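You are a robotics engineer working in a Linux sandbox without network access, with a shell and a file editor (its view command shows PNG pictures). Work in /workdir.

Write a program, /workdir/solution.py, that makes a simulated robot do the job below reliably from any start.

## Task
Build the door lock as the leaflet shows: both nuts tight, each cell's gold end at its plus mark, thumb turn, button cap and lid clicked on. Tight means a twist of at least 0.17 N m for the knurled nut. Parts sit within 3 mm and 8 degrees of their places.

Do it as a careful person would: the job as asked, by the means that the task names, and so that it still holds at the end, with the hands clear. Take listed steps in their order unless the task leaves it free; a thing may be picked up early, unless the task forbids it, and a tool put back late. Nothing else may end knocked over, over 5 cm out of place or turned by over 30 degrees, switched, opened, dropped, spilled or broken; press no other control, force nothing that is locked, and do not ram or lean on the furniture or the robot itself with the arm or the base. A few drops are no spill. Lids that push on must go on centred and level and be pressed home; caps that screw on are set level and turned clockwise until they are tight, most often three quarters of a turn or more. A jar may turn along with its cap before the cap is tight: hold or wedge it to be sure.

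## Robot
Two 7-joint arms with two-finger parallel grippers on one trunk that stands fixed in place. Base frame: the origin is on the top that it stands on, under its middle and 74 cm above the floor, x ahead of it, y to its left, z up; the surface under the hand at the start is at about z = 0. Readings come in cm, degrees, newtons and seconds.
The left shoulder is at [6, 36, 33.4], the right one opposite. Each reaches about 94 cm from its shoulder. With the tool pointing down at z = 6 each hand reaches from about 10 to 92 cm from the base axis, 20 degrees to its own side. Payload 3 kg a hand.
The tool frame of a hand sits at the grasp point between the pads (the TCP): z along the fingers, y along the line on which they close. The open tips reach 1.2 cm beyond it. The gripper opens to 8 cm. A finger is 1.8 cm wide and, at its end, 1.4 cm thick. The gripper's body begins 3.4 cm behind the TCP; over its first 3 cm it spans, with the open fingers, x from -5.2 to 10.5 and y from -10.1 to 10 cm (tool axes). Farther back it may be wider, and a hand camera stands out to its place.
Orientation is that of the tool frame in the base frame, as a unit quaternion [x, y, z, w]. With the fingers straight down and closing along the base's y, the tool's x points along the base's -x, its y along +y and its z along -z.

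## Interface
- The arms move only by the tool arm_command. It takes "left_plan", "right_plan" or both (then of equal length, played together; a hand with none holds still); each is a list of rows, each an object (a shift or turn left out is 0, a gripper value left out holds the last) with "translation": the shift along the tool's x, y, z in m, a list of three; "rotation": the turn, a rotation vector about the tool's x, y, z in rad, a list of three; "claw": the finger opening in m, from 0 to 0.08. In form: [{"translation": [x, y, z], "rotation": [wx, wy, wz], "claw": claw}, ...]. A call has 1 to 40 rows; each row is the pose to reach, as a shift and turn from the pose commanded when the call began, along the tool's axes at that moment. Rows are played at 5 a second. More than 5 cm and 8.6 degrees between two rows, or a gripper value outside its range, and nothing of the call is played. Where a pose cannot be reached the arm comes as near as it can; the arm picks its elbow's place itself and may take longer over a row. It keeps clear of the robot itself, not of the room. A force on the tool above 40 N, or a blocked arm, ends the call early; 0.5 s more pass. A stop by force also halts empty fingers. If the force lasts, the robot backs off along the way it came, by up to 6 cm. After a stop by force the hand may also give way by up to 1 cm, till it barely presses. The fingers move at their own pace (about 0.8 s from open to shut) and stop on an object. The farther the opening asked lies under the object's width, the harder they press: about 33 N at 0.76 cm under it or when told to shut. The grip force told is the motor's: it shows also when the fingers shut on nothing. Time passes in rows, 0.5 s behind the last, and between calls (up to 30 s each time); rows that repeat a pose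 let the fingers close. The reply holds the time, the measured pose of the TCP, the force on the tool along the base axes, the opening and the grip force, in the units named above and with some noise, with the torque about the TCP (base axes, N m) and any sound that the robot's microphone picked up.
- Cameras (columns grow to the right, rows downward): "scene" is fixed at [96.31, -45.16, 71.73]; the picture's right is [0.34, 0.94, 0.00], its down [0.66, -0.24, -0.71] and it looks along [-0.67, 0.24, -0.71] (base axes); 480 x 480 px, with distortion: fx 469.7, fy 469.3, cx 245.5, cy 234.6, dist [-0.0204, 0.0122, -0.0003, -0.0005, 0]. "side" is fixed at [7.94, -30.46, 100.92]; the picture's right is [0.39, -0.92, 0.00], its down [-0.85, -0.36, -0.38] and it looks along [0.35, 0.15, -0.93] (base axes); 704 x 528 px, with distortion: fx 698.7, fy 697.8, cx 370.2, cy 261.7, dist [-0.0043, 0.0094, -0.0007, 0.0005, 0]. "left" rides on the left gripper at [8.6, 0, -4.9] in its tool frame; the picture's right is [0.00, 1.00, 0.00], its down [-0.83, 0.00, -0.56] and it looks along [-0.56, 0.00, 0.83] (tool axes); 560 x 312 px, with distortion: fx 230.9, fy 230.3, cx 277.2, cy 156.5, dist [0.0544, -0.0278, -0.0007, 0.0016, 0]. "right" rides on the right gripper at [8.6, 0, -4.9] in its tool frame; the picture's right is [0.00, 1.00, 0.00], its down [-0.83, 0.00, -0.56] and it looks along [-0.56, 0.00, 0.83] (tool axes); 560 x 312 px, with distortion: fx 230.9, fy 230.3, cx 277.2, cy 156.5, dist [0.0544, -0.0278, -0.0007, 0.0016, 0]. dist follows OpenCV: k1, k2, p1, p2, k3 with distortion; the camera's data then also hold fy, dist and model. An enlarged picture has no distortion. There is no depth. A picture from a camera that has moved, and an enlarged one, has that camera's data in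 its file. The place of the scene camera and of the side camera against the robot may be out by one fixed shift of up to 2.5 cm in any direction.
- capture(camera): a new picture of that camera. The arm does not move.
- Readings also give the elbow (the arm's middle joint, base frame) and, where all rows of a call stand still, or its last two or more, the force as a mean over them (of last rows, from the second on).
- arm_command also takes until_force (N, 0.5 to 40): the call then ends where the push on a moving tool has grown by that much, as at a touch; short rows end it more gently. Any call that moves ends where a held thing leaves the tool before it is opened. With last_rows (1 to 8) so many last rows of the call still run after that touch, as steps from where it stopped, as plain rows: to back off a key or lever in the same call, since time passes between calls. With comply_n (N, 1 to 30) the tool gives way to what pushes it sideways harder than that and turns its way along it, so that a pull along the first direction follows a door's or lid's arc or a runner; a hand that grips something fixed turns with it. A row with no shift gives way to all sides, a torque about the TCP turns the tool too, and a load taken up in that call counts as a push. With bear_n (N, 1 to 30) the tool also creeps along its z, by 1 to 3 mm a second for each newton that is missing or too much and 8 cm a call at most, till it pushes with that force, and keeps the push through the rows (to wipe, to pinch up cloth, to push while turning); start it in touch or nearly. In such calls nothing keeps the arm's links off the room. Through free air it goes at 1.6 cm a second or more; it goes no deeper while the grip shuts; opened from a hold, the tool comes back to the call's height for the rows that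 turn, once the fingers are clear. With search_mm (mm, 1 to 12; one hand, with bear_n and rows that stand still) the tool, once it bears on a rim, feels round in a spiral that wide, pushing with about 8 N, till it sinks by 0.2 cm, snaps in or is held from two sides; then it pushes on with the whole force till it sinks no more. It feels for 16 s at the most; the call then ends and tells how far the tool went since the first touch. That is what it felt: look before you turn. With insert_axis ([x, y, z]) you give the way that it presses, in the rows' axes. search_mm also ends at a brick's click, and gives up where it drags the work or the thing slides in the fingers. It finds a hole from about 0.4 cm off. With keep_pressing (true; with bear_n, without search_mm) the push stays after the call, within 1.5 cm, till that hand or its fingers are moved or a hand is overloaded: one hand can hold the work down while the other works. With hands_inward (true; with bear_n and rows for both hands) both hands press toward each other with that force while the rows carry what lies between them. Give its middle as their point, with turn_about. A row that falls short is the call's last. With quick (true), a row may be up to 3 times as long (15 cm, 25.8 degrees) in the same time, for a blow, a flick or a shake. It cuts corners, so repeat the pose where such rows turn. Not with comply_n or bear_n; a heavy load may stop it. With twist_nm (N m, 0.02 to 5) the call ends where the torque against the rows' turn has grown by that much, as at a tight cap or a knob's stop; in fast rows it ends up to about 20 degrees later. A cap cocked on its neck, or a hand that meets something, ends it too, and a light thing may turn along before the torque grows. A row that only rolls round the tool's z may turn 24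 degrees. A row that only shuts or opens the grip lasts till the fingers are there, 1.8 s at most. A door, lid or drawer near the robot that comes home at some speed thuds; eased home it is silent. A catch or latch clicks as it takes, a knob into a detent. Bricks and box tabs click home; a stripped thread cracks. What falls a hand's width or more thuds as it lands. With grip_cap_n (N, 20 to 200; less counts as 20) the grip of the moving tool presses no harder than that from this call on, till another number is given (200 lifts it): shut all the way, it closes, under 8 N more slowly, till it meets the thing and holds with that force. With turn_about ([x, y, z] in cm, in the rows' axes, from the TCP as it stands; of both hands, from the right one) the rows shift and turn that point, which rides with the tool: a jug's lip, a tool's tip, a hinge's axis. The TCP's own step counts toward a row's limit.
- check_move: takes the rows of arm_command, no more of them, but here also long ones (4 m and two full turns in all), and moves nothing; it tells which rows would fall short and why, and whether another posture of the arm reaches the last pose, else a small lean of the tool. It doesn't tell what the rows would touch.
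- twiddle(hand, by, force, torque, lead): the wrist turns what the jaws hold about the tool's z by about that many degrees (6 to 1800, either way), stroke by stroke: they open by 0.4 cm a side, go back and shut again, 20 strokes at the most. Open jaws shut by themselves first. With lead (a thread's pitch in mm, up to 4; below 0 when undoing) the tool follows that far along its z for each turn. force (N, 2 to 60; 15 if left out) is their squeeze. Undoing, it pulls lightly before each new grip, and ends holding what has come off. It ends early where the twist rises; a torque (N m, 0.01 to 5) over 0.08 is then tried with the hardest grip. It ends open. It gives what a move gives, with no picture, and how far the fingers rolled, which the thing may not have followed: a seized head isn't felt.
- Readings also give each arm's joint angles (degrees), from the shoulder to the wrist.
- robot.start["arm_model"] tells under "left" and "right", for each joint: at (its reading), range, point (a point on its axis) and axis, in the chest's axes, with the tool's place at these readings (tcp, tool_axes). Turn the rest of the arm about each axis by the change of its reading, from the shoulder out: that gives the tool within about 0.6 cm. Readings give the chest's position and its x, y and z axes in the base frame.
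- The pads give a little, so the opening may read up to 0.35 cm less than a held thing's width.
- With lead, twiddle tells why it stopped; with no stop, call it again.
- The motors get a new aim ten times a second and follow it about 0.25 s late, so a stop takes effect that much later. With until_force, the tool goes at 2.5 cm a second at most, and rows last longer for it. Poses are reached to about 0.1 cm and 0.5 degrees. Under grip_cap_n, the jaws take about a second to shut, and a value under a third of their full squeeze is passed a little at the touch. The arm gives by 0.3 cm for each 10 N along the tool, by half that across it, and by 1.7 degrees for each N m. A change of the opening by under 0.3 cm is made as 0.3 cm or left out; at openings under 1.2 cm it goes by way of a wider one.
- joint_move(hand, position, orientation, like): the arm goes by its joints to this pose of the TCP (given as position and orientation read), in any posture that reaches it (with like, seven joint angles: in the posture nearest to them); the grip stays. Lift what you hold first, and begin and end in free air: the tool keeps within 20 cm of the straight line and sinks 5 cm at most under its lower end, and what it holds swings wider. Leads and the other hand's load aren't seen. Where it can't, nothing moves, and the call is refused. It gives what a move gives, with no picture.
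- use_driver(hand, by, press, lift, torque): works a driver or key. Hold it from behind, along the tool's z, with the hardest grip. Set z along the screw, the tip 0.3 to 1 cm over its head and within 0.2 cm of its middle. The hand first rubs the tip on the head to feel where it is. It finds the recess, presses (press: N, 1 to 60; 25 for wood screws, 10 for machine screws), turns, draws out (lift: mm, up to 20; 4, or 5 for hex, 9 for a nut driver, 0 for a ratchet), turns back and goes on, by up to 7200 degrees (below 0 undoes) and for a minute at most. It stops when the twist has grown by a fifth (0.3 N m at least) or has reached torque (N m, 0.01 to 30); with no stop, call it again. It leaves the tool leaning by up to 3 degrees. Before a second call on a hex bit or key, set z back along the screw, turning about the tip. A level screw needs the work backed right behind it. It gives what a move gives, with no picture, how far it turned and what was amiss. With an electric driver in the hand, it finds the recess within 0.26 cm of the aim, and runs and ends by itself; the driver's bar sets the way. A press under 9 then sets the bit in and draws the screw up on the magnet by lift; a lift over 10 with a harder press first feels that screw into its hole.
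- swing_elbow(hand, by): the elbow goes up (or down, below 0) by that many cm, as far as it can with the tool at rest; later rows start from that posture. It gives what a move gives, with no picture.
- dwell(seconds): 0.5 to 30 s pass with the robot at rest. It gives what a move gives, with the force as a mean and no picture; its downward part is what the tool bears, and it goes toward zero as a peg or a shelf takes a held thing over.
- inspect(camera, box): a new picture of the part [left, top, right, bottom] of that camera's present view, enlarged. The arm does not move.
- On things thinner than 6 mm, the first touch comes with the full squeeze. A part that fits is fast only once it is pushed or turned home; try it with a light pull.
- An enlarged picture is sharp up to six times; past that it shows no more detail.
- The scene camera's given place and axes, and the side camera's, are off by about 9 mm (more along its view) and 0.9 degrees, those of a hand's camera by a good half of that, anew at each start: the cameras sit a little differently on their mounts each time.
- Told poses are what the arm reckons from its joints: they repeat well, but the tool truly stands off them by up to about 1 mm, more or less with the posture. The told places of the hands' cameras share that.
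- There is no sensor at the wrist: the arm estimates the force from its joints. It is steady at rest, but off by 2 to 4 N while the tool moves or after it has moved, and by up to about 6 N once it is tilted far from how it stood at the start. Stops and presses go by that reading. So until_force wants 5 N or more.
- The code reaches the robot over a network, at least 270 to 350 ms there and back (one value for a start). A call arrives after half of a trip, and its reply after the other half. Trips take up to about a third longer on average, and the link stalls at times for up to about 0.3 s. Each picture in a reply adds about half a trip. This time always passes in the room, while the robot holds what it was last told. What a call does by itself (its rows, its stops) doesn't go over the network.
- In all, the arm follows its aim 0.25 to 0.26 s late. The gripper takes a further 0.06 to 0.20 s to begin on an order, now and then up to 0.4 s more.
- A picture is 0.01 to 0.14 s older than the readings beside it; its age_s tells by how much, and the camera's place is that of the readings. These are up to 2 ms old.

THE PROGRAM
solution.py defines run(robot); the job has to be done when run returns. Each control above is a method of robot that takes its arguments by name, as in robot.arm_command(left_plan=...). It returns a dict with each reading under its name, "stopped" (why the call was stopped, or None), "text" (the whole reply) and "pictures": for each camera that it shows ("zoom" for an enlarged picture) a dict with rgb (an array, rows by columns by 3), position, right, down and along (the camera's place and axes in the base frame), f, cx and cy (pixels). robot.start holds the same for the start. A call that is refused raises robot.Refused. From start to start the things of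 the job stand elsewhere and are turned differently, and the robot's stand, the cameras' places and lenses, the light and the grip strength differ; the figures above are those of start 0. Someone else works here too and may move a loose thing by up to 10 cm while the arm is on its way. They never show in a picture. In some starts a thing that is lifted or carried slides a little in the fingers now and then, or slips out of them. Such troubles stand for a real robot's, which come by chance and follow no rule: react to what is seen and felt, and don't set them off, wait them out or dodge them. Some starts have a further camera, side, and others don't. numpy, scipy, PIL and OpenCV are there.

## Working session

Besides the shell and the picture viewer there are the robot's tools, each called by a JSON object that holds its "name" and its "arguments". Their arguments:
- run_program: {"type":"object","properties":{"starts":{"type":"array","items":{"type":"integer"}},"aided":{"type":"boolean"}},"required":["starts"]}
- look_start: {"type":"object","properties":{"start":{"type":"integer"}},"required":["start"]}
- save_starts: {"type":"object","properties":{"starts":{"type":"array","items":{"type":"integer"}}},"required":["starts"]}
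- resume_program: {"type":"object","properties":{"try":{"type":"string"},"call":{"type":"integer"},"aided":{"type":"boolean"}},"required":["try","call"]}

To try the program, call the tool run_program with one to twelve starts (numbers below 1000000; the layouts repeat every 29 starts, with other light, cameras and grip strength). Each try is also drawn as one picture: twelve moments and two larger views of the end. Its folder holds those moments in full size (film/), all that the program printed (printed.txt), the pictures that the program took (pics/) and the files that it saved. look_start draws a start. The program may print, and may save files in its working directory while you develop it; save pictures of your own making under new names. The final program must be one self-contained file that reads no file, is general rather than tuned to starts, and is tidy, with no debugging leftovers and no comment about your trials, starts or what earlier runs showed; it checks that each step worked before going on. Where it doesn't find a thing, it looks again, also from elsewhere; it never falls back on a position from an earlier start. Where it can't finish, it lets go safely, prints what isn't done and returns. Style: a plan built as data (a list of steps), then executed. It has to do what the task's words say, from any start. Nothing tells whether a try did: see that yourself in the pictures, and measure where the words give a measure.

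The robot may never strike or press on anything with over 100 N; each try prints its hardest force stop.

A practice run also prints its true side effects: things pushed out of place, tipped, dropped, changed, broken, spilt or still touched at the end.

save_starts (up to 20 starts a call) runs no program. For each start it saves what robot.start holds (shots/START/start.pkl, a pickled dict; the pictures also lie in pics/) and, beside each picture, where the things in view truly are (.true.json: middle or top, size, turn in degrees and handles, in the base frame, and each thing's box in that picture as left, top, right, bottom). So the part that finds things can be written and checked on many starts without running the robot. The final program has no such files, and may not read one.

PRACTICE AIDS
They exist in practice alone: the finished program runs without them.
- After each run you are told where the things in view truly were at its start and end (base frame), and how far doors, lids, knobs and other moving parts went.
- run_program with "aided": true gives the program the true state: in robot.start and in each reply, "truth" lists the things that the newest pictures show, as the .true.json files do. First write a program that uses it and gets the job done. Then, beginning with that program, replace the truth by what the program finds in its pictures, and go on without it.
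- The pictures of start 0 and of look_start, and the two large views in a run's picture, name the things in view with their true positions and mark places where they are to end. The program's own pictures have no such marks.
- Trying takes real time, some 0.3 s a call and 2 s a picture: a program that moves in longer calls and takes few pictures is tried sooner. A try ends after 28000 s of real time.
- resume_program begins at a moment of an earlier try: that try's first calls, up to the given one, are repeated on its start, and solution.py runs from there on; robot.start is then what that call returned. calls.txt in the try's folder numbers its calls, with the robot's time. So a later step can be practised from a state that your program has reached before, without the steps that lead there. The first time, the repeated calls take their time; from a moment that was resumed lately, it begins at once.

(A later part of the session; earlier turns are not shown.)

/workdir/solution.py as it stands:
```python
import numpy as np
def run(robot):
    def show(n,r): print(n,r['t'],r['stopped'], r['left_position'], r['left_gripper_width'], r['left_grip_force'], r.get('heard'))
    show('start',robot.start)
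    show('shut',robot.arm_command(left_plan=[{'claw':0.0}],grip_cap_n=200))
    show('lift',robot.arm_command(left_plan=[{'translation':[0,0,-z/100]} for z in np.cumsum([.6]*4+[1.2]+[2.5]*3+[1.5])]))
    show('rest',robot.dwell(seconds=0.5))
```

```bash
cd /workdir && sed -n 1,218p src/e_vision.py; sed -n 260,430p src/e_vision.py
```

```text
# ---------------------------------------------------------------- finding things by their colours
# A colour is a range of brightness, red and blue (logs, against green), all taken against the table top's colour.
# The table top itself is greener in shadow and paler where it shines.

COLOURS = {
    'black': ((-9, -1.05), (-0.35, 0.3), (-0.3, 0.3)),
    'dark': ((-9, -0.3), (-0.35, 0.3), (-0.3, 0.3)),
    'grey': ((-0.9, 0.3), (0.0, 0.2), (0.1, 0.3)),
    'steel': ((-0.85, 0.9), (0.02, 0.22), (0.03, 0.26)),
    'white': ((-0.15, 0.9), (0.08, 0.24), (-0.02, 0.18)),
    'paper': ((-0.9, 0.9), (0.08, 0.26), (-0.05, 0.18)),
    'gold': ((-1.7, 0.8), (0.12, 0.48), (-1.6, -0.14)),
    'wood': ((-0.9, 0.5), (0.24, 0.55), (-0.5, -0.12)),
    'orange': ((-1.9, 0.5), (0.5, 1.5), (-2.2, -0.35)),
    'red': ((-1.4, 0.3), (0.5, 1.9), (-0.25, 0.2)),
    'teal': ((-1.4, 0.2), (-1.4, -0.3), (0.05, 0.35)),
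    'blue': ((-1.8, 0.2), (-1.3, -0.1), (0.45, 1.2)),
    'board': ((-2.3, -0.15), (-1.7, -0.12), (-0.8, 0.0)),
}
TABLE_PALENESS = ((-1.5, -0.8, -0.3, 0, 0.35), (-0.1, -0.065, -0.035, 0, 0.07))


def shade(picture, colour):
    """How well each pixel has this colour, from 0 to 1."""
    if not picture.shades:
        logs = np.log(cv2.GaussianBlur(picture.rgb.astype(np.float32), (0, 0), 0.6) + 4)
        few = logs[::3, ::3].reshape(-1, 3)
        green = few[:, 1] - (few[:, 0] + few[:, 2]) / 2
        top = few[(green > 0.07) & (green < 0.3) & (few[:, 1] > 4.2)]
        logs -= np.median(top, axis=0) if len(top) > 0.03 * len(few) else np.log([150, 172, 152])
        light, red, blue = logs.mean(2), logs[..., 0] - logs[..., 1], logs[..., 2] - logs[..., 1]
        glare = picture.shades['glare'] = ((picture.rgb[..., 0].astype(np.float32) - 228) / 12).clip(0, 1)
        picture.shades['tones'] = light, red, blue
        dark = np.clip(-light, 0, 1.5)
        pale = (red + blue) / 2 - np.interp(light, *TABLE_PALENESS)
        picture.shades['table'] = np.min([(0.07 - pale) / 0.03, (pale + 0.09 + 0.08 * dark) / 0.04, (light + 1.4) / 0.4,
                                          (0.12 + 0.06 * dark - np.abs(red - blue + 0.015)) / 0.04, (0.48 - light) / 0.1,
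                                          1 - glare], axis=0).clip(0, 1)
    if colour not in picture.shades:
        tones, table = picture.shades['tones'], picture.shades['table']
        beyond = [np.maximum(lo - value, value - hi) / soft
                  for value, (lo, hi), soft in zip(tones, COLOURS[colour], (0.3, 0.06, 0.06))]
        own = (1 - np.max(beyond, axis=0)).clip(0, 1)
        if colour == 'black':
            own = np.maximum(own, 0.65 * shade(picture, 'dark'))
        else:
            own = np.maximum(own, 0.25) * (1 - 0.9 * table)
        if colour in ('gold', 'steel', 'white'):
            warm = colour == 'gold' and tones[1] - tones[2] > 0.14
            own = np.maximum(own, picture.shades['glare'] * (0.6 + 0.25 * warm))
        picture.shades[colour] = own
    return picture.shades[colour]


@cache
def probes(kind):
    """Points by colour on what shows of a kind from above, places that ring it, and the points of its rim next to them."""
    cell = kind.radius / 50
    corner = kind.points.min(0)[:2] - 22 * cell
    size = ((np.ptp(kind.points, axis=0)[1::-1]) / cell).astype(int) + 45
    grid = np.stack(np.meshgrid(*map(np.arange, size[::-1])), -1) * cell + corner
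    which, top = np.zeros(size, np.uint8), np.zeros(size)
    for k, solid in enumerate(kind.solids):
        up = solid.planes if solid.facing is None else np.array([np.r_[solid.facing, -solid.facing @ solid.points[0]]])
        up = up[up[:, 2] > 0.05]
        rim = cv2.convexHull(((solid.points[:, :2] - corner) / cell * 16).astype(np.int32))
        height = np.min(-(grid @ up[:, :2].T + up[:, 3]) / up[:, 2], axis=-1, initial=99)
        shows = (cv2.fillConvexPoly(0 * which, rim, 1, shift=4) > 0) & (height > top - 0.02) & (height < 99)
        which[shows], top[shows] = k + 1, height[shows]
    surface = np.dstack([grid, top])

    def spread(mask, count):
        cells = np.argwhere(mask)
        chosen, gap = [0], norm(cells - cells[0])
        while len(chosen) < min(count, len(cells)):
            chosen.append(gap.argmax())
            gap = np.minimum(gap, norm(cells - cells[chosen[-1]]))
        return tuple(cells[chosen].T)

    inner = {}
    for colour in sorted({s.colour for s in kind.solids} - {''}):
        mask = np.isin(which, [k + 1 for k, s in enumerate(kind.solids) if s.colour == colour])
        depth = ndimage.distance_transform_edt(mask) * cell
        if depth.max() > 0.15:
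            count = int(np.clip(np.sqrt(mask.sum()) / 2.5, 4, 30))
            inner[colour] = surface[spread(depth >= min(0.15 + kind.radius / 30, 0.6 * depth.max()), count)]
    away, nearest = ndimage.distance_transform_edt(which == 0, return_indices=True)
    ring = spread(np.abs(away - min(0.25 / cell + 2, 20)) < 1, 24)
    return inner, grid[ring], surface[tuple(nearest)][ring]


def match(picture, kind, places, z=0.0):
    """How well the picture shows this kind standing at each place (x, y, yaw), from 0 to 1."""
    view = inv(picture.at).astype(np.float32)
    c, s = (f(np.radians(places[:, 2:])).astype(np.float32) for f in (np.cos, np.sin))
    x, y = places[:, :1].astype(np.float32), places[:, 1:2].astype(np.float32)

    def turned(p):
        p = p.astype(np.float32)
        return c * p[:, 0] - s * p[:, 1], s * p[:, 0] + c * p[:, 1]

    def seen(image, p, height):
        dx, dy = turned(p)
        world = np.stack([x + dx, y + dy, 0 * dx + z + height], -1, dtype=np.float32)
        uv = picture.pixels(world @ view[:3, :3].T + view[:3, 3]).astype(np.float32)
        return np.vstack([cv2.remap(image, part, None, cv2.INTER_LINEAR)
                          for part in np.array_split(uv, 1 + len(uv) // 30000)]).mean(1)

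    inner, ring, rim = probes(kind)
    fresh = 1 - 0.6 * picture.known * (z < 1 and kind is not CELL)
    shares = [seen(shade(picture, colour) * fresh, p, p[:, 2]) for colour, p in inner.items()]
    weights = np.sqrt([len(p) for p in inner.values()])
    inside = np.exp(np.average(np.log(np.array(shares) * 0.9 + 0.1), axis=0, weights=weights))
    if z > 1:
        return inside
    dx, dy = turned(ring - rim[:, :2])
    behind = dx * (picture.at[0, 3] - x) + dy * (picture.at[1, 3] - y) < 0
    around = seen(np.maximum(shade(picture, 'table'), 0.9 * picture.known), ring, rim[:, 2] * behind)
    return inside * (0.15 + 0.85 * around ** 2)


def spot(picture, kind, middle, reach, count=1, yaws=None, z=0.0, usable=None):
    """The best matches (score, pose) of a kind that stands at height z within reach of a point."""
    step = np.clip(kind.radius / 9, 0.25, 0.6)
    line = np.arange(-reach, reach + step / 2, step)
    grid = np.stack(np.meshgrid(line, line), -1).reshape(-1, 2) + np.asarray(middle)[:2]
    inner = probes(kind)[0]
    colour = min(inner, key=lambda name: (name in ('white', 'steel', 'grey', 'paper', 'gold'), -len(inner[name])))
    key = inner[colour][norm(inner[colour] - inner[colour].mean(0)).argmin()]
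    local = apply(inv(picture.at), np.c_[grid, np.full(len(grid), z + key[2])])
    uv = picture.pixels(local)
    ahead = picture.inside(uv) & (local[:, 2] > 3)
    seeds = grid[ahead][shade(picture, colour)[tuple(np.rint(uv[ahead, ::-1]).astype(int).T)] > 0.55]
    if usable:
        seeds = seeds[usable(np.c_[seeds, np.full(len(seeds), z + key[2])])]
    seeds = seeds[::1 + len(seeds) // 2500]
    places = np.vstack([np.c_[seeds - pose(yaw=yaw)[:2, :2] @ key[:2], np.full(len(seeds), yaw)]
                        for yaw in (np.arange(0, kind.period, ROUND) if yaws is None else yaws)])
    found = []
    scores = match(picture, kind, places, z) if len(places) else np.zeros(0)
    while len(found) < count + 1 and len(scores) and scores.max() > 0.2:
        best = places[scores.argmax()]
        scores[norm(places[:, :2] - best[:2]) < min(kind.radius, 1.2 + kind.radius / 4)] = 0
        for scale in (1, 0.5, 0.25):
            near = best + scale * np.array(list(itertools.product(
                step * np.arange(-2, 3) / 2, step * np.arange(-2, 3) / 2, [0] if kind.period == ROUND else [-8, -4, 0, 4, 8])))
            value = match(picture, kind, near, z)
            best = np.average(near, axis=0, weights=np.exp((value - value.max()) / 0.01))
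        found.append((float(value.max()), pose((*best[:2], z), best[2])))
    return sorted(found, key=lambda item: -item[0])


def spot_leaflet(picture, base, hiding):
    """The leaflet's pose behind the base, and at how many points its white margin stands out there."""
    def paper_at(inset):
        rim = [(x, inset, 0) for x in range(-20, 21, 2)] + [(side * (21 - inset), y, 0) for side in (-1, 1) for y in range(1, 11)]
        local = apply(turn(x=61.5), rim) @ views[:, :3, :3].swapaxes(1, 2) + views[:, None, :3, 3]
        return sample(paper, picture.pixels(local) + 1)

    picture.account_for(hiding)
    paper = np.pad(np.where(picture.known, np.nan, shade(picture, 'paper')), 1, constant_values=np.nan)
    places = np.array([base @ pose((x, y, 0), yaw) for x, y, yaw in itertools.product(
        np.arange(-12, 12, 0.5), np.arange(20, 33, 0.4), np.arange(-9, 10, 1.5))])
    views = inv(picture.at) @ places
    scores = np.nansum(paper_at(0.5) - paper_at(-0.6), axis=1)
    return places[scores.argmax()], scores.max()


# ---------------------------------------------------------------- fitting a shape to the edges in pictures

def outline(picture, solids, T, hiding):
    """Points on the edges that should show, and the edges' normals in the picture."""
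    view = inv(picture.at) @ T
    eye = inv(view)[:3, 3]
    points, normals = [np.zeros((0, 3))], [np.zeros((0, 2))]
    for solid in solids:
        local = apply(view, solid.points)
        toward = eye - solid.points[0]
        if not solid.sharp or local[:, 2].min() < 0.5 or solid.facing is not None and toward @ solid.facing < 0.15 * norm(toward):
            continue
        flat = local[:, :2] / local[:, 2:] * picture.focal
        first = cv2.convexHull(flat.astype(np.float32), returnPoints=False)[:, 0]
        second = np.roll(first, -1)
        run = flat[second] - flat[first]
        ends = np.r_[0, np.cumsum(norm(run))]
        at = np.arange(2, ends[-1], max(4, ends[-1] / 250))
        side = np.searchsorted(ends, at) - 1
        share = ((at - ends[side]) / norm(run[side]))[:, None]
        points.append(solid.points[first[side]] * (1 - share) + solid.points[second[side]] * share)
        normals.append(run[side, ::-1] * [1, -1] / norm(run[side])[:, None])
    points, normals = np.vstack(points), np.vstack(normals)
    local = apply(view, points)
    keep = picture.inside(picture.pixels(local), 4) & (norm(local[:, :2]) < 1.5 * local[:, 2])
    keep[keep] = ~blocked(eye, points[keep], solids)
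    keep[keep] = ~blocked(picture.at[:3, 3], apply(T, points[keep]), hiding)
    return points[keep], normals[keep]


def nearest_edges(picture, uv, normals, reach):
    """The offsets along the normals of the best edges within `reach` pixels, and their contrast."""
    pitch = max(0.5, reach.max() / 30)
    lag = max(1, round(1 / pitch))
    steps = np.arange(-int(reach.max() / pitch) - lag - 1, int(reach.max() / pitch) + lag + 2) * pitch
    along = normals[:, ::-1] * [-1, 1]
    profile = sum(sample(picture.light, (uv + k * along)[:, None] + steps[:, None] * normals[:, None]) for k in (-1, 0, 1)) / 3
    rise, contrast = (norm(p[:, 2 * lag:] - p[:, :-2 * lag]) for p in (profile, tone(profile)))
    steps = steps[lag:-lag]
    peaks = contrast[:, 1:-1] * (rise[:, 1:-1] >= rise[:, :-2]) * (rise[:, 1:-1] > rise[:, 2:])
    peaks *= np.abs(steps[1:-1]) <= reach[:, None]
    best = np.argmax(np.sqrt(peaks) * np.exp(-(steps[1:-1] / reach[:, None]) ** 2), axis=1)
    rows = np.arange(len(uv))
    before, top, after = (rise[rows, best + k] for k in range(3))
    between_steps = (0.5 * (before - after) / np.minimum(before - 2 * top + after, -1e-9)).clip(-0.5, 0.5)
    return steps[best + 1] + pitch * between_steps, peaks[rows, best]



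def marks_shown(picture, kind, at):
    """How many of the holes and dots that a kind turns to the camera stand out there, less those that do not."""
    count = 0
    for mark in placed([s for s in kind.solids if s.facing is not None and not s.colour], at):
        middle = mark.points.mean(0)
        toward = picture.at[:3, 3] - middle
        if toward @ mark.facing > 0.4 * norm(toward):
            inner, outer = (np.median(sample(picture.light, picture.project(middle + scale * (mark.points - middle))[None]).sum(-1))
                            for scale in (0.5, 1.6))
            count += 1 if abs(np.log((inner + 0.003) / (outer + 0.003))) > 0.35 else -1
    return count


def identify(view, kinds, guess, known):
    """Which of the kinds the view shows at about the guess, and its level pose; None if it shows none of them.

    The kind and pose that account for the most edges win; the first kind, at the guess, has a start, and needs
    less proof if it is `known` to have lain there.
    """
    picture, found, slack = view[0], [], 4 if len(kinds) > 1 or kinds[0].part is not kinds[0] else 0.05
    for kind in kinds:
        best = 0
        for start in [guess] * (kind is kinds[0]) + [at for _, at in spot(picture, kind, guess[:3, 3], 1.5, z=guess[2, 3])]:
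            for doubt in kind.doubts:
                at, edges = fit([view], kind.solids, start @ doubt, (0.8, 0.8, 0.03 + slack / 40, slack, slack, 8), 0.5)
                colours, count = likeness(picture, kind, at) + 0.2, len(outline(picture, kind.solids, at, view[1])[0])
                best = max(best, edges * colours)
                LAST.append((kind, edges, edges * colours, at, count))
                expected = kind is kinds[0] and abs(wrap(yaw_of(at) - yaw_of(guess), kind.period)) < 30
                ease = 0.75 if known and expected and norm((at - guess)[:2, 3]) < 0.8 else 1
                plain = edges > 0.8 and (kind.part is kind or colours > 0.5)
                fair = edges * colours > ease * (0.6 if kind.part in (BUZZER, TURN) else 0.38)
                if plain or fair and edges > (0.52 if kind.radius < 3 else 0.4):
                    yaw = yaw_of(guess) + wrap(yaw_of(at) - yaw_of(guess), kind.period)
                    weight = count * (edges - 0.5 + 0.07 * expected) * colours * 1.5 ** np.sign(marks_shown(picture, kind, at))
                    found.append((weight, kind, pose((*at[:2, 3], guess[2, 3]), yaw)))
            if best > 0.75:
                break
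    return max(found, key=lambda item: item[0])[1:] if found else None


LAST = []


# ---------------------------------------------------------------- finding a part that lies anyhow

TILTS = (np.eye(4), turn(x=24), turn(x=-24), turn(y=24), turn(y=-24))


class Scan:
    """A picture made ready for trying a shape at all points of a grid at once, to within `slack`."""
    SHRINK, WAYS = 3, 8

    def __init__(self, picture, grid, slack):
        self.picture = picture
        self.size = np.array([picture.width, picture.height]) // self.SHRINK
        u, v = (picture.project(grid) // self.SHRINK).clip(0, self.size - 1).astype(int).T
        self.index = v * self.size[0] + u
        dx, dy = (cv2.Sobel(tone(picture.light), -1, *order) / 4 for order in ((1, 0), (0, 1)))
        whole = np.hypot(norm(dx), norm(dy)) + 1e-6
        width = 2 * round(slack * picture.focal[0] / norm(grid.mean(0) - picture.at[:3, 3])) + 1
        spot_of_slack = cv2.getStructuringElement(cv2.MORPH_ELLIPSE, (width, width))
        self.maps = {colour: self.shrunk(shade(picture, colour)) for colour in COLOURS}
        for way in range(self.WAYS):
            across = norm(dx * np.cos(way * np.pi / self.WAYS) + dy * np.sin(way * np.pi / self.WAYS))
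            strength = ((across - 0.4) / 1.2).clip(0, 1) * (across / whole) ** 16
            self.maps[way] = self.shrunk(cv2.dilate(cv2.blur(strength, (3, 3)), spot_of_slack))

    def shrunk(self, image):
        small = cv2.resize(image.astype(np.float32), tuple(self.size), interpolation=cv2.INTER_AREA)
        return np.pad(small, self.size[::-1, None])

    def scores(self, kind, at):
        """How well edges and colours show a kind, turned as at this pose, with its middle at each point of the grid."""
        def mean(names, points):
            offsets = np.rint((self.picture.project(apply(at, points)) - middle) / self.SHRINK).astype(int)
            total = sum(self.maps[name][v:v + height, u:u + width]
                        for name, (u, v) in zip(names, (offsets + self.size).clip(0, 2 * self.size)))
            return total / len(points)

        (width, height), middle = self.size, self.picture.project(apply(at, kind.middle))
        points, normals = outline(self.picture, kind.solids, at, [])
        ways = np.rint(np.arctan2(normals[:, 1], normals[:, 0]) / np.pi * self.WAYS).astype(int) % self.WAYS
        few = slice(None, None, 1 + len(points) // 60)
        inner = probes(kind)[0]
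        colours = np.exp(np.average([np.log(0.1 + 0.9 * mean(itertools.repeat(colour), p)) for colour, p in inner.items()],
                                    axis=0, weights=np.sqrt([len(p) for p in inner.values()])))
        return (mean(ways[few], points[few]) * colours).ravel()[self.index]


def proof(views, kind, at):
    """The share of a kind's edges that the views show at about this pose, its colours there, and the number of edges."""
    found = []
    for view in views:
        picture = view[0]
        seen, edges = fit([view], kind.solids, at, (0.1, 0.1, 0.1, 1, 1, 1), 0.12)
        inner = probes(kind)[0]
        shares = [sample(shade(picture, colour), picture.project(apply(seen, p))[None]).mean() for colour, p in inner.items()]
        colours = np.exp(np.average(np.log(np.array(shares) * 0.9 + 0.1), weights=np.sqrt([len(p) for p in inner.values()])))
        found.append((edges, colours, len(outline(picture, kind.solids, seen, view[1])[0])))
    edges, colours, counts = np.array(found).T
    return (*np.average([edges, colours], axis=1, weights=counts + 1), counts.mean())


def discover(views, part, middle, reach, solids, phantoms):
    """How far views from several sides can be trusted to show a part near a point, among solids, with its kind and pose.

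    From a trust of 1 up there is no doubt. `phantoms` are places where a part was seen before but proved not to be.
    """
    step = max(0.25, part.radius / 12)
    line = np.arange(-reach, reach, step)
    grid = np.stack(np.meshgrid(line, line, np.arange(0.3, 10, step)), -1).reshape(-1, 3)
    grid = grid[norm(grid[:, :2]) < reach] + [*middle[:2], 0]
    grid = grid[depth_in(grid, solids) < 0]
    scans = [Scan(picture, grid, step * 0.7) for picture, _ in views]
    starts = []
    for kind, tilt in itertools.product(part.lies, TILTS):
        for yaw in np.arange(0, kind.period if tilt is TILTS[0] else 360, 15 if tilt is TILTS[0] else 30):
            at = pose(middle, yaw) @ tilt @ shift(*-kind.middle)
            scores = sum(scan.scores(kind, at) for scan in scans) / len(scans)
            starts.append((scores.max() * (1 if tilt is TILTS[0] else 0.95), kind, shift(*grid[scores.argmax()] - middle) @ at))
    found = []
    for score, kind, at in sorted(starts, key=lambda start: -start[0])[:40]:
        centre = shift(*kind.middle)
        at = fit(views, placed(kind.solids, inv(centre)), at @ centre, (0.6, 0.6, 0.6, 15, 15, 15), 0.5)[0] @ inv(centre)
        core, skin = apply(at, kind.core), apply(at, kind.skin)
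        sunk = np.mean((depth_in(core, solids) > 0.1) | (core[:, 2] < -0.1))
        afloat = min(skin[:, 2].min(), -depth_in(skin, solids).max()) > 0.35
        edges, colours, count = proof(views, kind, at)
        trust = min(edges / 0.64, colours / 0.66) - 0.5 * afloat - 0.2 * sum(norm(skin.mean(0) - p) < 1 for p in phantoms)
        LAST.append((kind, edges, colours, at, count, sunk, score))
        if sunk < (0.3 if part in (COVER, LID) else 0.1) and edges * (colours + 0.2) > 0.45 and trust > 0.5:
            found.append((trust >= 1, count * (edges - 0.4) * (colours + 0.2), trust, kind, at))
    return max(found, key=lambda item: item[:2])[2:] if found else (0, None, None)


# ---------------------------------------------------------------- how a hand's camera sits on its mount

def mount_by_fingers(picture, opening, mount=None):
    """The camera's offset from its told pose that lays the fingers on their edges in the picture."""
    tool, marks = picture.tool, finger_marks(opening)
    if mount is None:
        offsets = np.stack(np.mgrid[-1.6:1.6:33j, -1.6:1.6:33j, -2.6:2.6:27j], -1).reshape(-1, 1, 3)
        picture.at, tones = tool @ MOUNT, tone(picture.light)
        points, normals = (a[::3] for a in outline(picture, marks, tool, []))
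        uv = picture.pixels(apply(inv(MOUNT), points) - offsets)
        rise = norm(sample(tones, uv + 1.5 * normals) - sample(tones, uv - 1.5 * normals))
        pads, backs = (picture.pixels(apply(inv(MOUNT), np.vstack([(m.points + m.points.mean(0)) / 2 for m in marks[k::2]]))
                                      - offsets) for k in (0, 1))
        contrast = sample(tones[..., 1], backs).min(1) - sample(tones[..., 1], pads).max(1)
        mount = shift(*offsets[(np.minimum(rise, 4).mean(1) + np.minimum(contrast, 2) / 2).argmax(), 0])
    picture.at = tool @ MOUNT @ mount
    seen, found = fit([(picture, [])], marks, tool, (1, 1, 1, 0.01, 0.01, 2), 0.15)
    return inv(MOUNT) @ inv(seen) @ picture.at, found


def mount_by_base(picture, base):
    """The camera's offset with its tilt and height set right, given the pose in which it sees the base."""
    fingers = shift(*apply(picture.tool, [0.9, 0, 0.3]))
    level = pose(yaw=yaw_of(base)) @ inv(base)
    level[:3, 3] = 0
    right = fingers @ level @ inv(fingers)
    sight = (fingers - picture.at)[:3, 3]
    return inv(picture.tool @ MOUNT) @ shift(*-sight / sight[2] * (right @ base)[2, 3]) @ right @ picture.at
```

```bash
cd /workdir && ls && wc -l src/* && cat build.py smoke.py && grep -n "trace\|LAST\|truly\|true_now\|truth\|B\[0\]\|stopped = " src/*.py | cut -c1-220
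```

```text
bad0.pkl
bad1.pkl
bad2.pkl
build.py
colours.py
dev.py
disc0.pkl
disc1.pkl
e1.py
e2.py
e3.py
e4.py
ed.py
exp
fh0.pkl
fh1.pkl
fh2.pkl
fitparts.py
fitplate.py
fitplate2.py
fitplate3.py
grab.py
lay.py
lib.py
m9.pkl
mkresume.py
mkset.py
mkset2.py
montage.py
o1.txt
o2.txt
ortho.py
p1.py
p2.py
p3.py
p4.py
pics
plate0.pkl
plate_cam.pkl
plate_tool.pkl
plates.pkl
probe_rows.pkl
runs
shots
show.py
showplan.sh
smoke.py
solution.py
spots.pkl
src
src_v1
src_v2
src_v3
src_v4
src_v5
src_v6
src_v7
src_v8
start0
summ.py
t_a.py
t_align.py
t_align2.py
t_an.py
t_an2.py
t_an3.py
t_an4.py
t_an5.py
t_arm.py
t_arm2.py
t_b2.py
t_bad.py
t_base.py
t_bias.py
t_cal.py
t_cal2.py
t_col.py
t_cover.py
t_disc.py
t_disc2.py
t_disc3.py
t_epi.py
t_err.py
t_ex.py
t_fh.py
t_fing.py
t_fing2.py
t_fit.py
t_gap.py
t_hand.py
t_hist.py
t_host.py
t_host2.py
t_id.py
t_id2.py
t_leaf.py
t_leaf2.py
t_loc.py
t_met.py
t_mount.py
t_one.py
t_p4.py
t_p5.py
t_p6.py
t_p7.py
t_park.py
t_plan.py
t_plan2.py
t_plan3.py
t_plates.py
t_probe.py
t_probe2.py
t_probe3.py
t_rack.py
t_rec.py
t_ref.py
t_rel.py
t_right.py
t_scale.py
t_scale2.py
t_spot.py
t_spot2.py
t_spread.py
t_tip.py
t_why.py
t_x.py
t_y.py
trace.txt
truth.py
view
xlib.py
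   239 src/a_geom.py
   137 src/b_arm.py
   317 src/c_motion.py
   255 src/d_shapes.py
   424 src/e_vision.py
    95 src/f_bench.py
   354 src/g_carry.py
   272 src/h_look.py
    50 src/i_steps.py
   452 src/j_work.py
  2595 total
"""build.py [extra files...]: solution.py = src/[a-z]_*.py (only those up to letter given by -u) + extra"""
import sys,glob
args=sys.argv[1:]; upto='z'
if args and args[0]=='-u': upto=args[1]; args=args[2:]
files=[f for f in sorted(glob.glob('/workdir/src/?_*.py')) if f.split('/')[-1][0]<=upto]+args
open('/workdir/solution.py','w').write(''.join(open(f).read() for f in files))
print(files)
"""runs solution.py offline against a stub robot till its first calls"""
import pickle,runpy,os,tempfile,sys
class Stop(BaseException): pass
class R:
    class Refused(Exception): pass
    start=pickle.load(open('/workdir/shots/3/start.pkl','rb'))
    def __getattr__(s,n):
        def f(**k): sys.stdout.write(f'first call {n}\n'); sys.stdout.flush(); os._exit(0)
        return f
os.chdir(tempfile.mkdtemp()); runpy.run_path('/workdir/solution.py')['run'](R())
src/c_motion.py:212:        stopped = self.play([{'translation': (move[:3] / 100).tolist(), 'rotation': np.radians(move[3:]).tolist()}
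src/c_motion.py:269:        stopped = self.link.call('joint_move', hand=self.name, position=T[:3, 3].tolist(),
src/e_vision.py:288:                LAST.append((kind, edges, edges * colours, at, count))
src/e_vision.py:302:LAST = []
src/e_vision.py:391:        LAST.append((kind, edges, colours, at, count, sunk, score))
src/h_look.py:95:        LAST[:] = []
src/h_look.py:98:        trace('examine', thing.kind.name, thing.at[:3, 3], yaw_of(thing.at), found and round(tilt_of(found[0].rest)), [f'{tilt_of(k.rest):.0f}:{e:.2f}/{s:.2f}' for k, e, s, *_ in LAST], truly(self.link, 
src/h_look.py:121:                    trace('  hit', part.name, tilt_of(thing.kind.rest), score)
src/h_look.py:141:                    trace('station', arm.name, apply(inv(self.base.at), target), self.link.readings['t'])
src/h_look.py:163:            LAST[:] = []
src/h_look.py:165:            trace('study', part.name, middle, len(views), trust, reach, kind and (round(tilt_of(kind.rest)), apply(at, kind.middle).round(1).tolist(), round(tilt_of(at))), [f'{e:.2f}/{c:.2f}' for k, e, 
src/h_look.py:209:            trace('base', [round(g[0], 2) for g in guesses])
src/h_look.py:221:                trace('leaflet', untwist(inv(base) @ leaflet), shown)
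src/h_look.py:240:        trace('locate base', [(untwist(inv(guess) @ f[0])[[0, 1, 5]].round(1).tolist(), round(f[1], 2)) for f in sorted(fits, key=lambda f: -f[1])[:3]])
src/h_look.py:268:            trace('calibrated', arm.name, untwist(arm.mount), base[:3, 3], yaw_of(base), seen[2, 3], fingers, edges, lead)
src/j_work.py:116:                trace('adopted', untwist(off), carry and carry.hand)
src/j_work.py:123:        carry = self.tried; carry and trace('==', carry.thing.kind.name, 'direct' if carry.direct else 'nudging' if carry.push is not None else 'clearing' if carry.thing.perched else 'righting' if tilt_
src/j_work.py:141:        trace('audit', len(things), len(pictures), [(t.kind.name, n) for t, n in misses.items()])
src/j_work.py:174:        trace('near', untwist(inv(thing.at) @ at), edges, truly(self.link, kind.part, at @ kind.rest))
src/j_work.py:190:        trace('grip', untwist(inv(thing.at @ carry.hold) @ arm.at), width, carry.width, arm.reading('grip_force'))
src/j_work.py:207:        stopped = arm.line(shift(*carry.push) @ arm.aim, 0.25, until_force=10)
src/j_work.py:208:        trace('nudged', carry.push, (arm.at - tool)[:3, 3], stopped)
src/j_work.py:233:        trace('in hand', untwist(inv(tool) @ level[0]), level[1], untwist(inv(tool) @ tilted[0]), tilted[1], arm.width)
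src/j_work.py:252:        trace('set down', (arm.at - goal)[:3, 3], arm.reading('force'))
src/j_work.py:263:                trace('DROPPED', thing.kind.name, arm.at[:3, 3], [(T[:3, 3].round(1).tolist(), t) for T, t in true_now(self.link, thing.kind.part)])
src/j_work.py:289:            trace('host', untwist(inv(host.at) @ seen), edges)
src/j_work.py:317:            trace('caught', (arm.at - start)[:3, 3], arm.reading('force'))
src/j_work.py:337:        trace('over seat', untwist(inv(arm.aim) @ arm.at), arm.reading('force'))
src/j_work.py:345:            stopped = arm.line(shift(*off[:2], -0.1) @ goal, 0.12, until_force=8)
src/j_work.py:347:            trace('down', stopped, off, arm.reading('force'), truly(self.link, step.kind, place))
src/j_work.py:357:            stopped = arm.path([shift(*point) @ goal for point in pieces.pop(0)], until_force=14)
src/j_work.py:359:            trace('slid', stopped, off, arm.reading('force'))
src/j_work.py:394:            trace('pressed', (arm.at - top)[:3, 3], arm.reading('force'), self.link.clicks - clicks, truly(self.link, thing.kind, thing.at))
src/j_work.py:408:        trace('stroke', turned, stalled, (arm.at - nut)[:3, 3], arm.reading('force'), arm.reading('ft_torque'), arm.width, truly(self.link, NUT, nut))
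src/j_work.py:425:                trace('screwed', carry.turned, stalls, self.link.readings['t'])
src/j_work.py:436:        trace('seated', off, edges, colours, reversed_colours, truly(self.link, thing.kind, host.at @ seat))
src/j_work.py:441:    builder = B[0] = Builder(robot)
```

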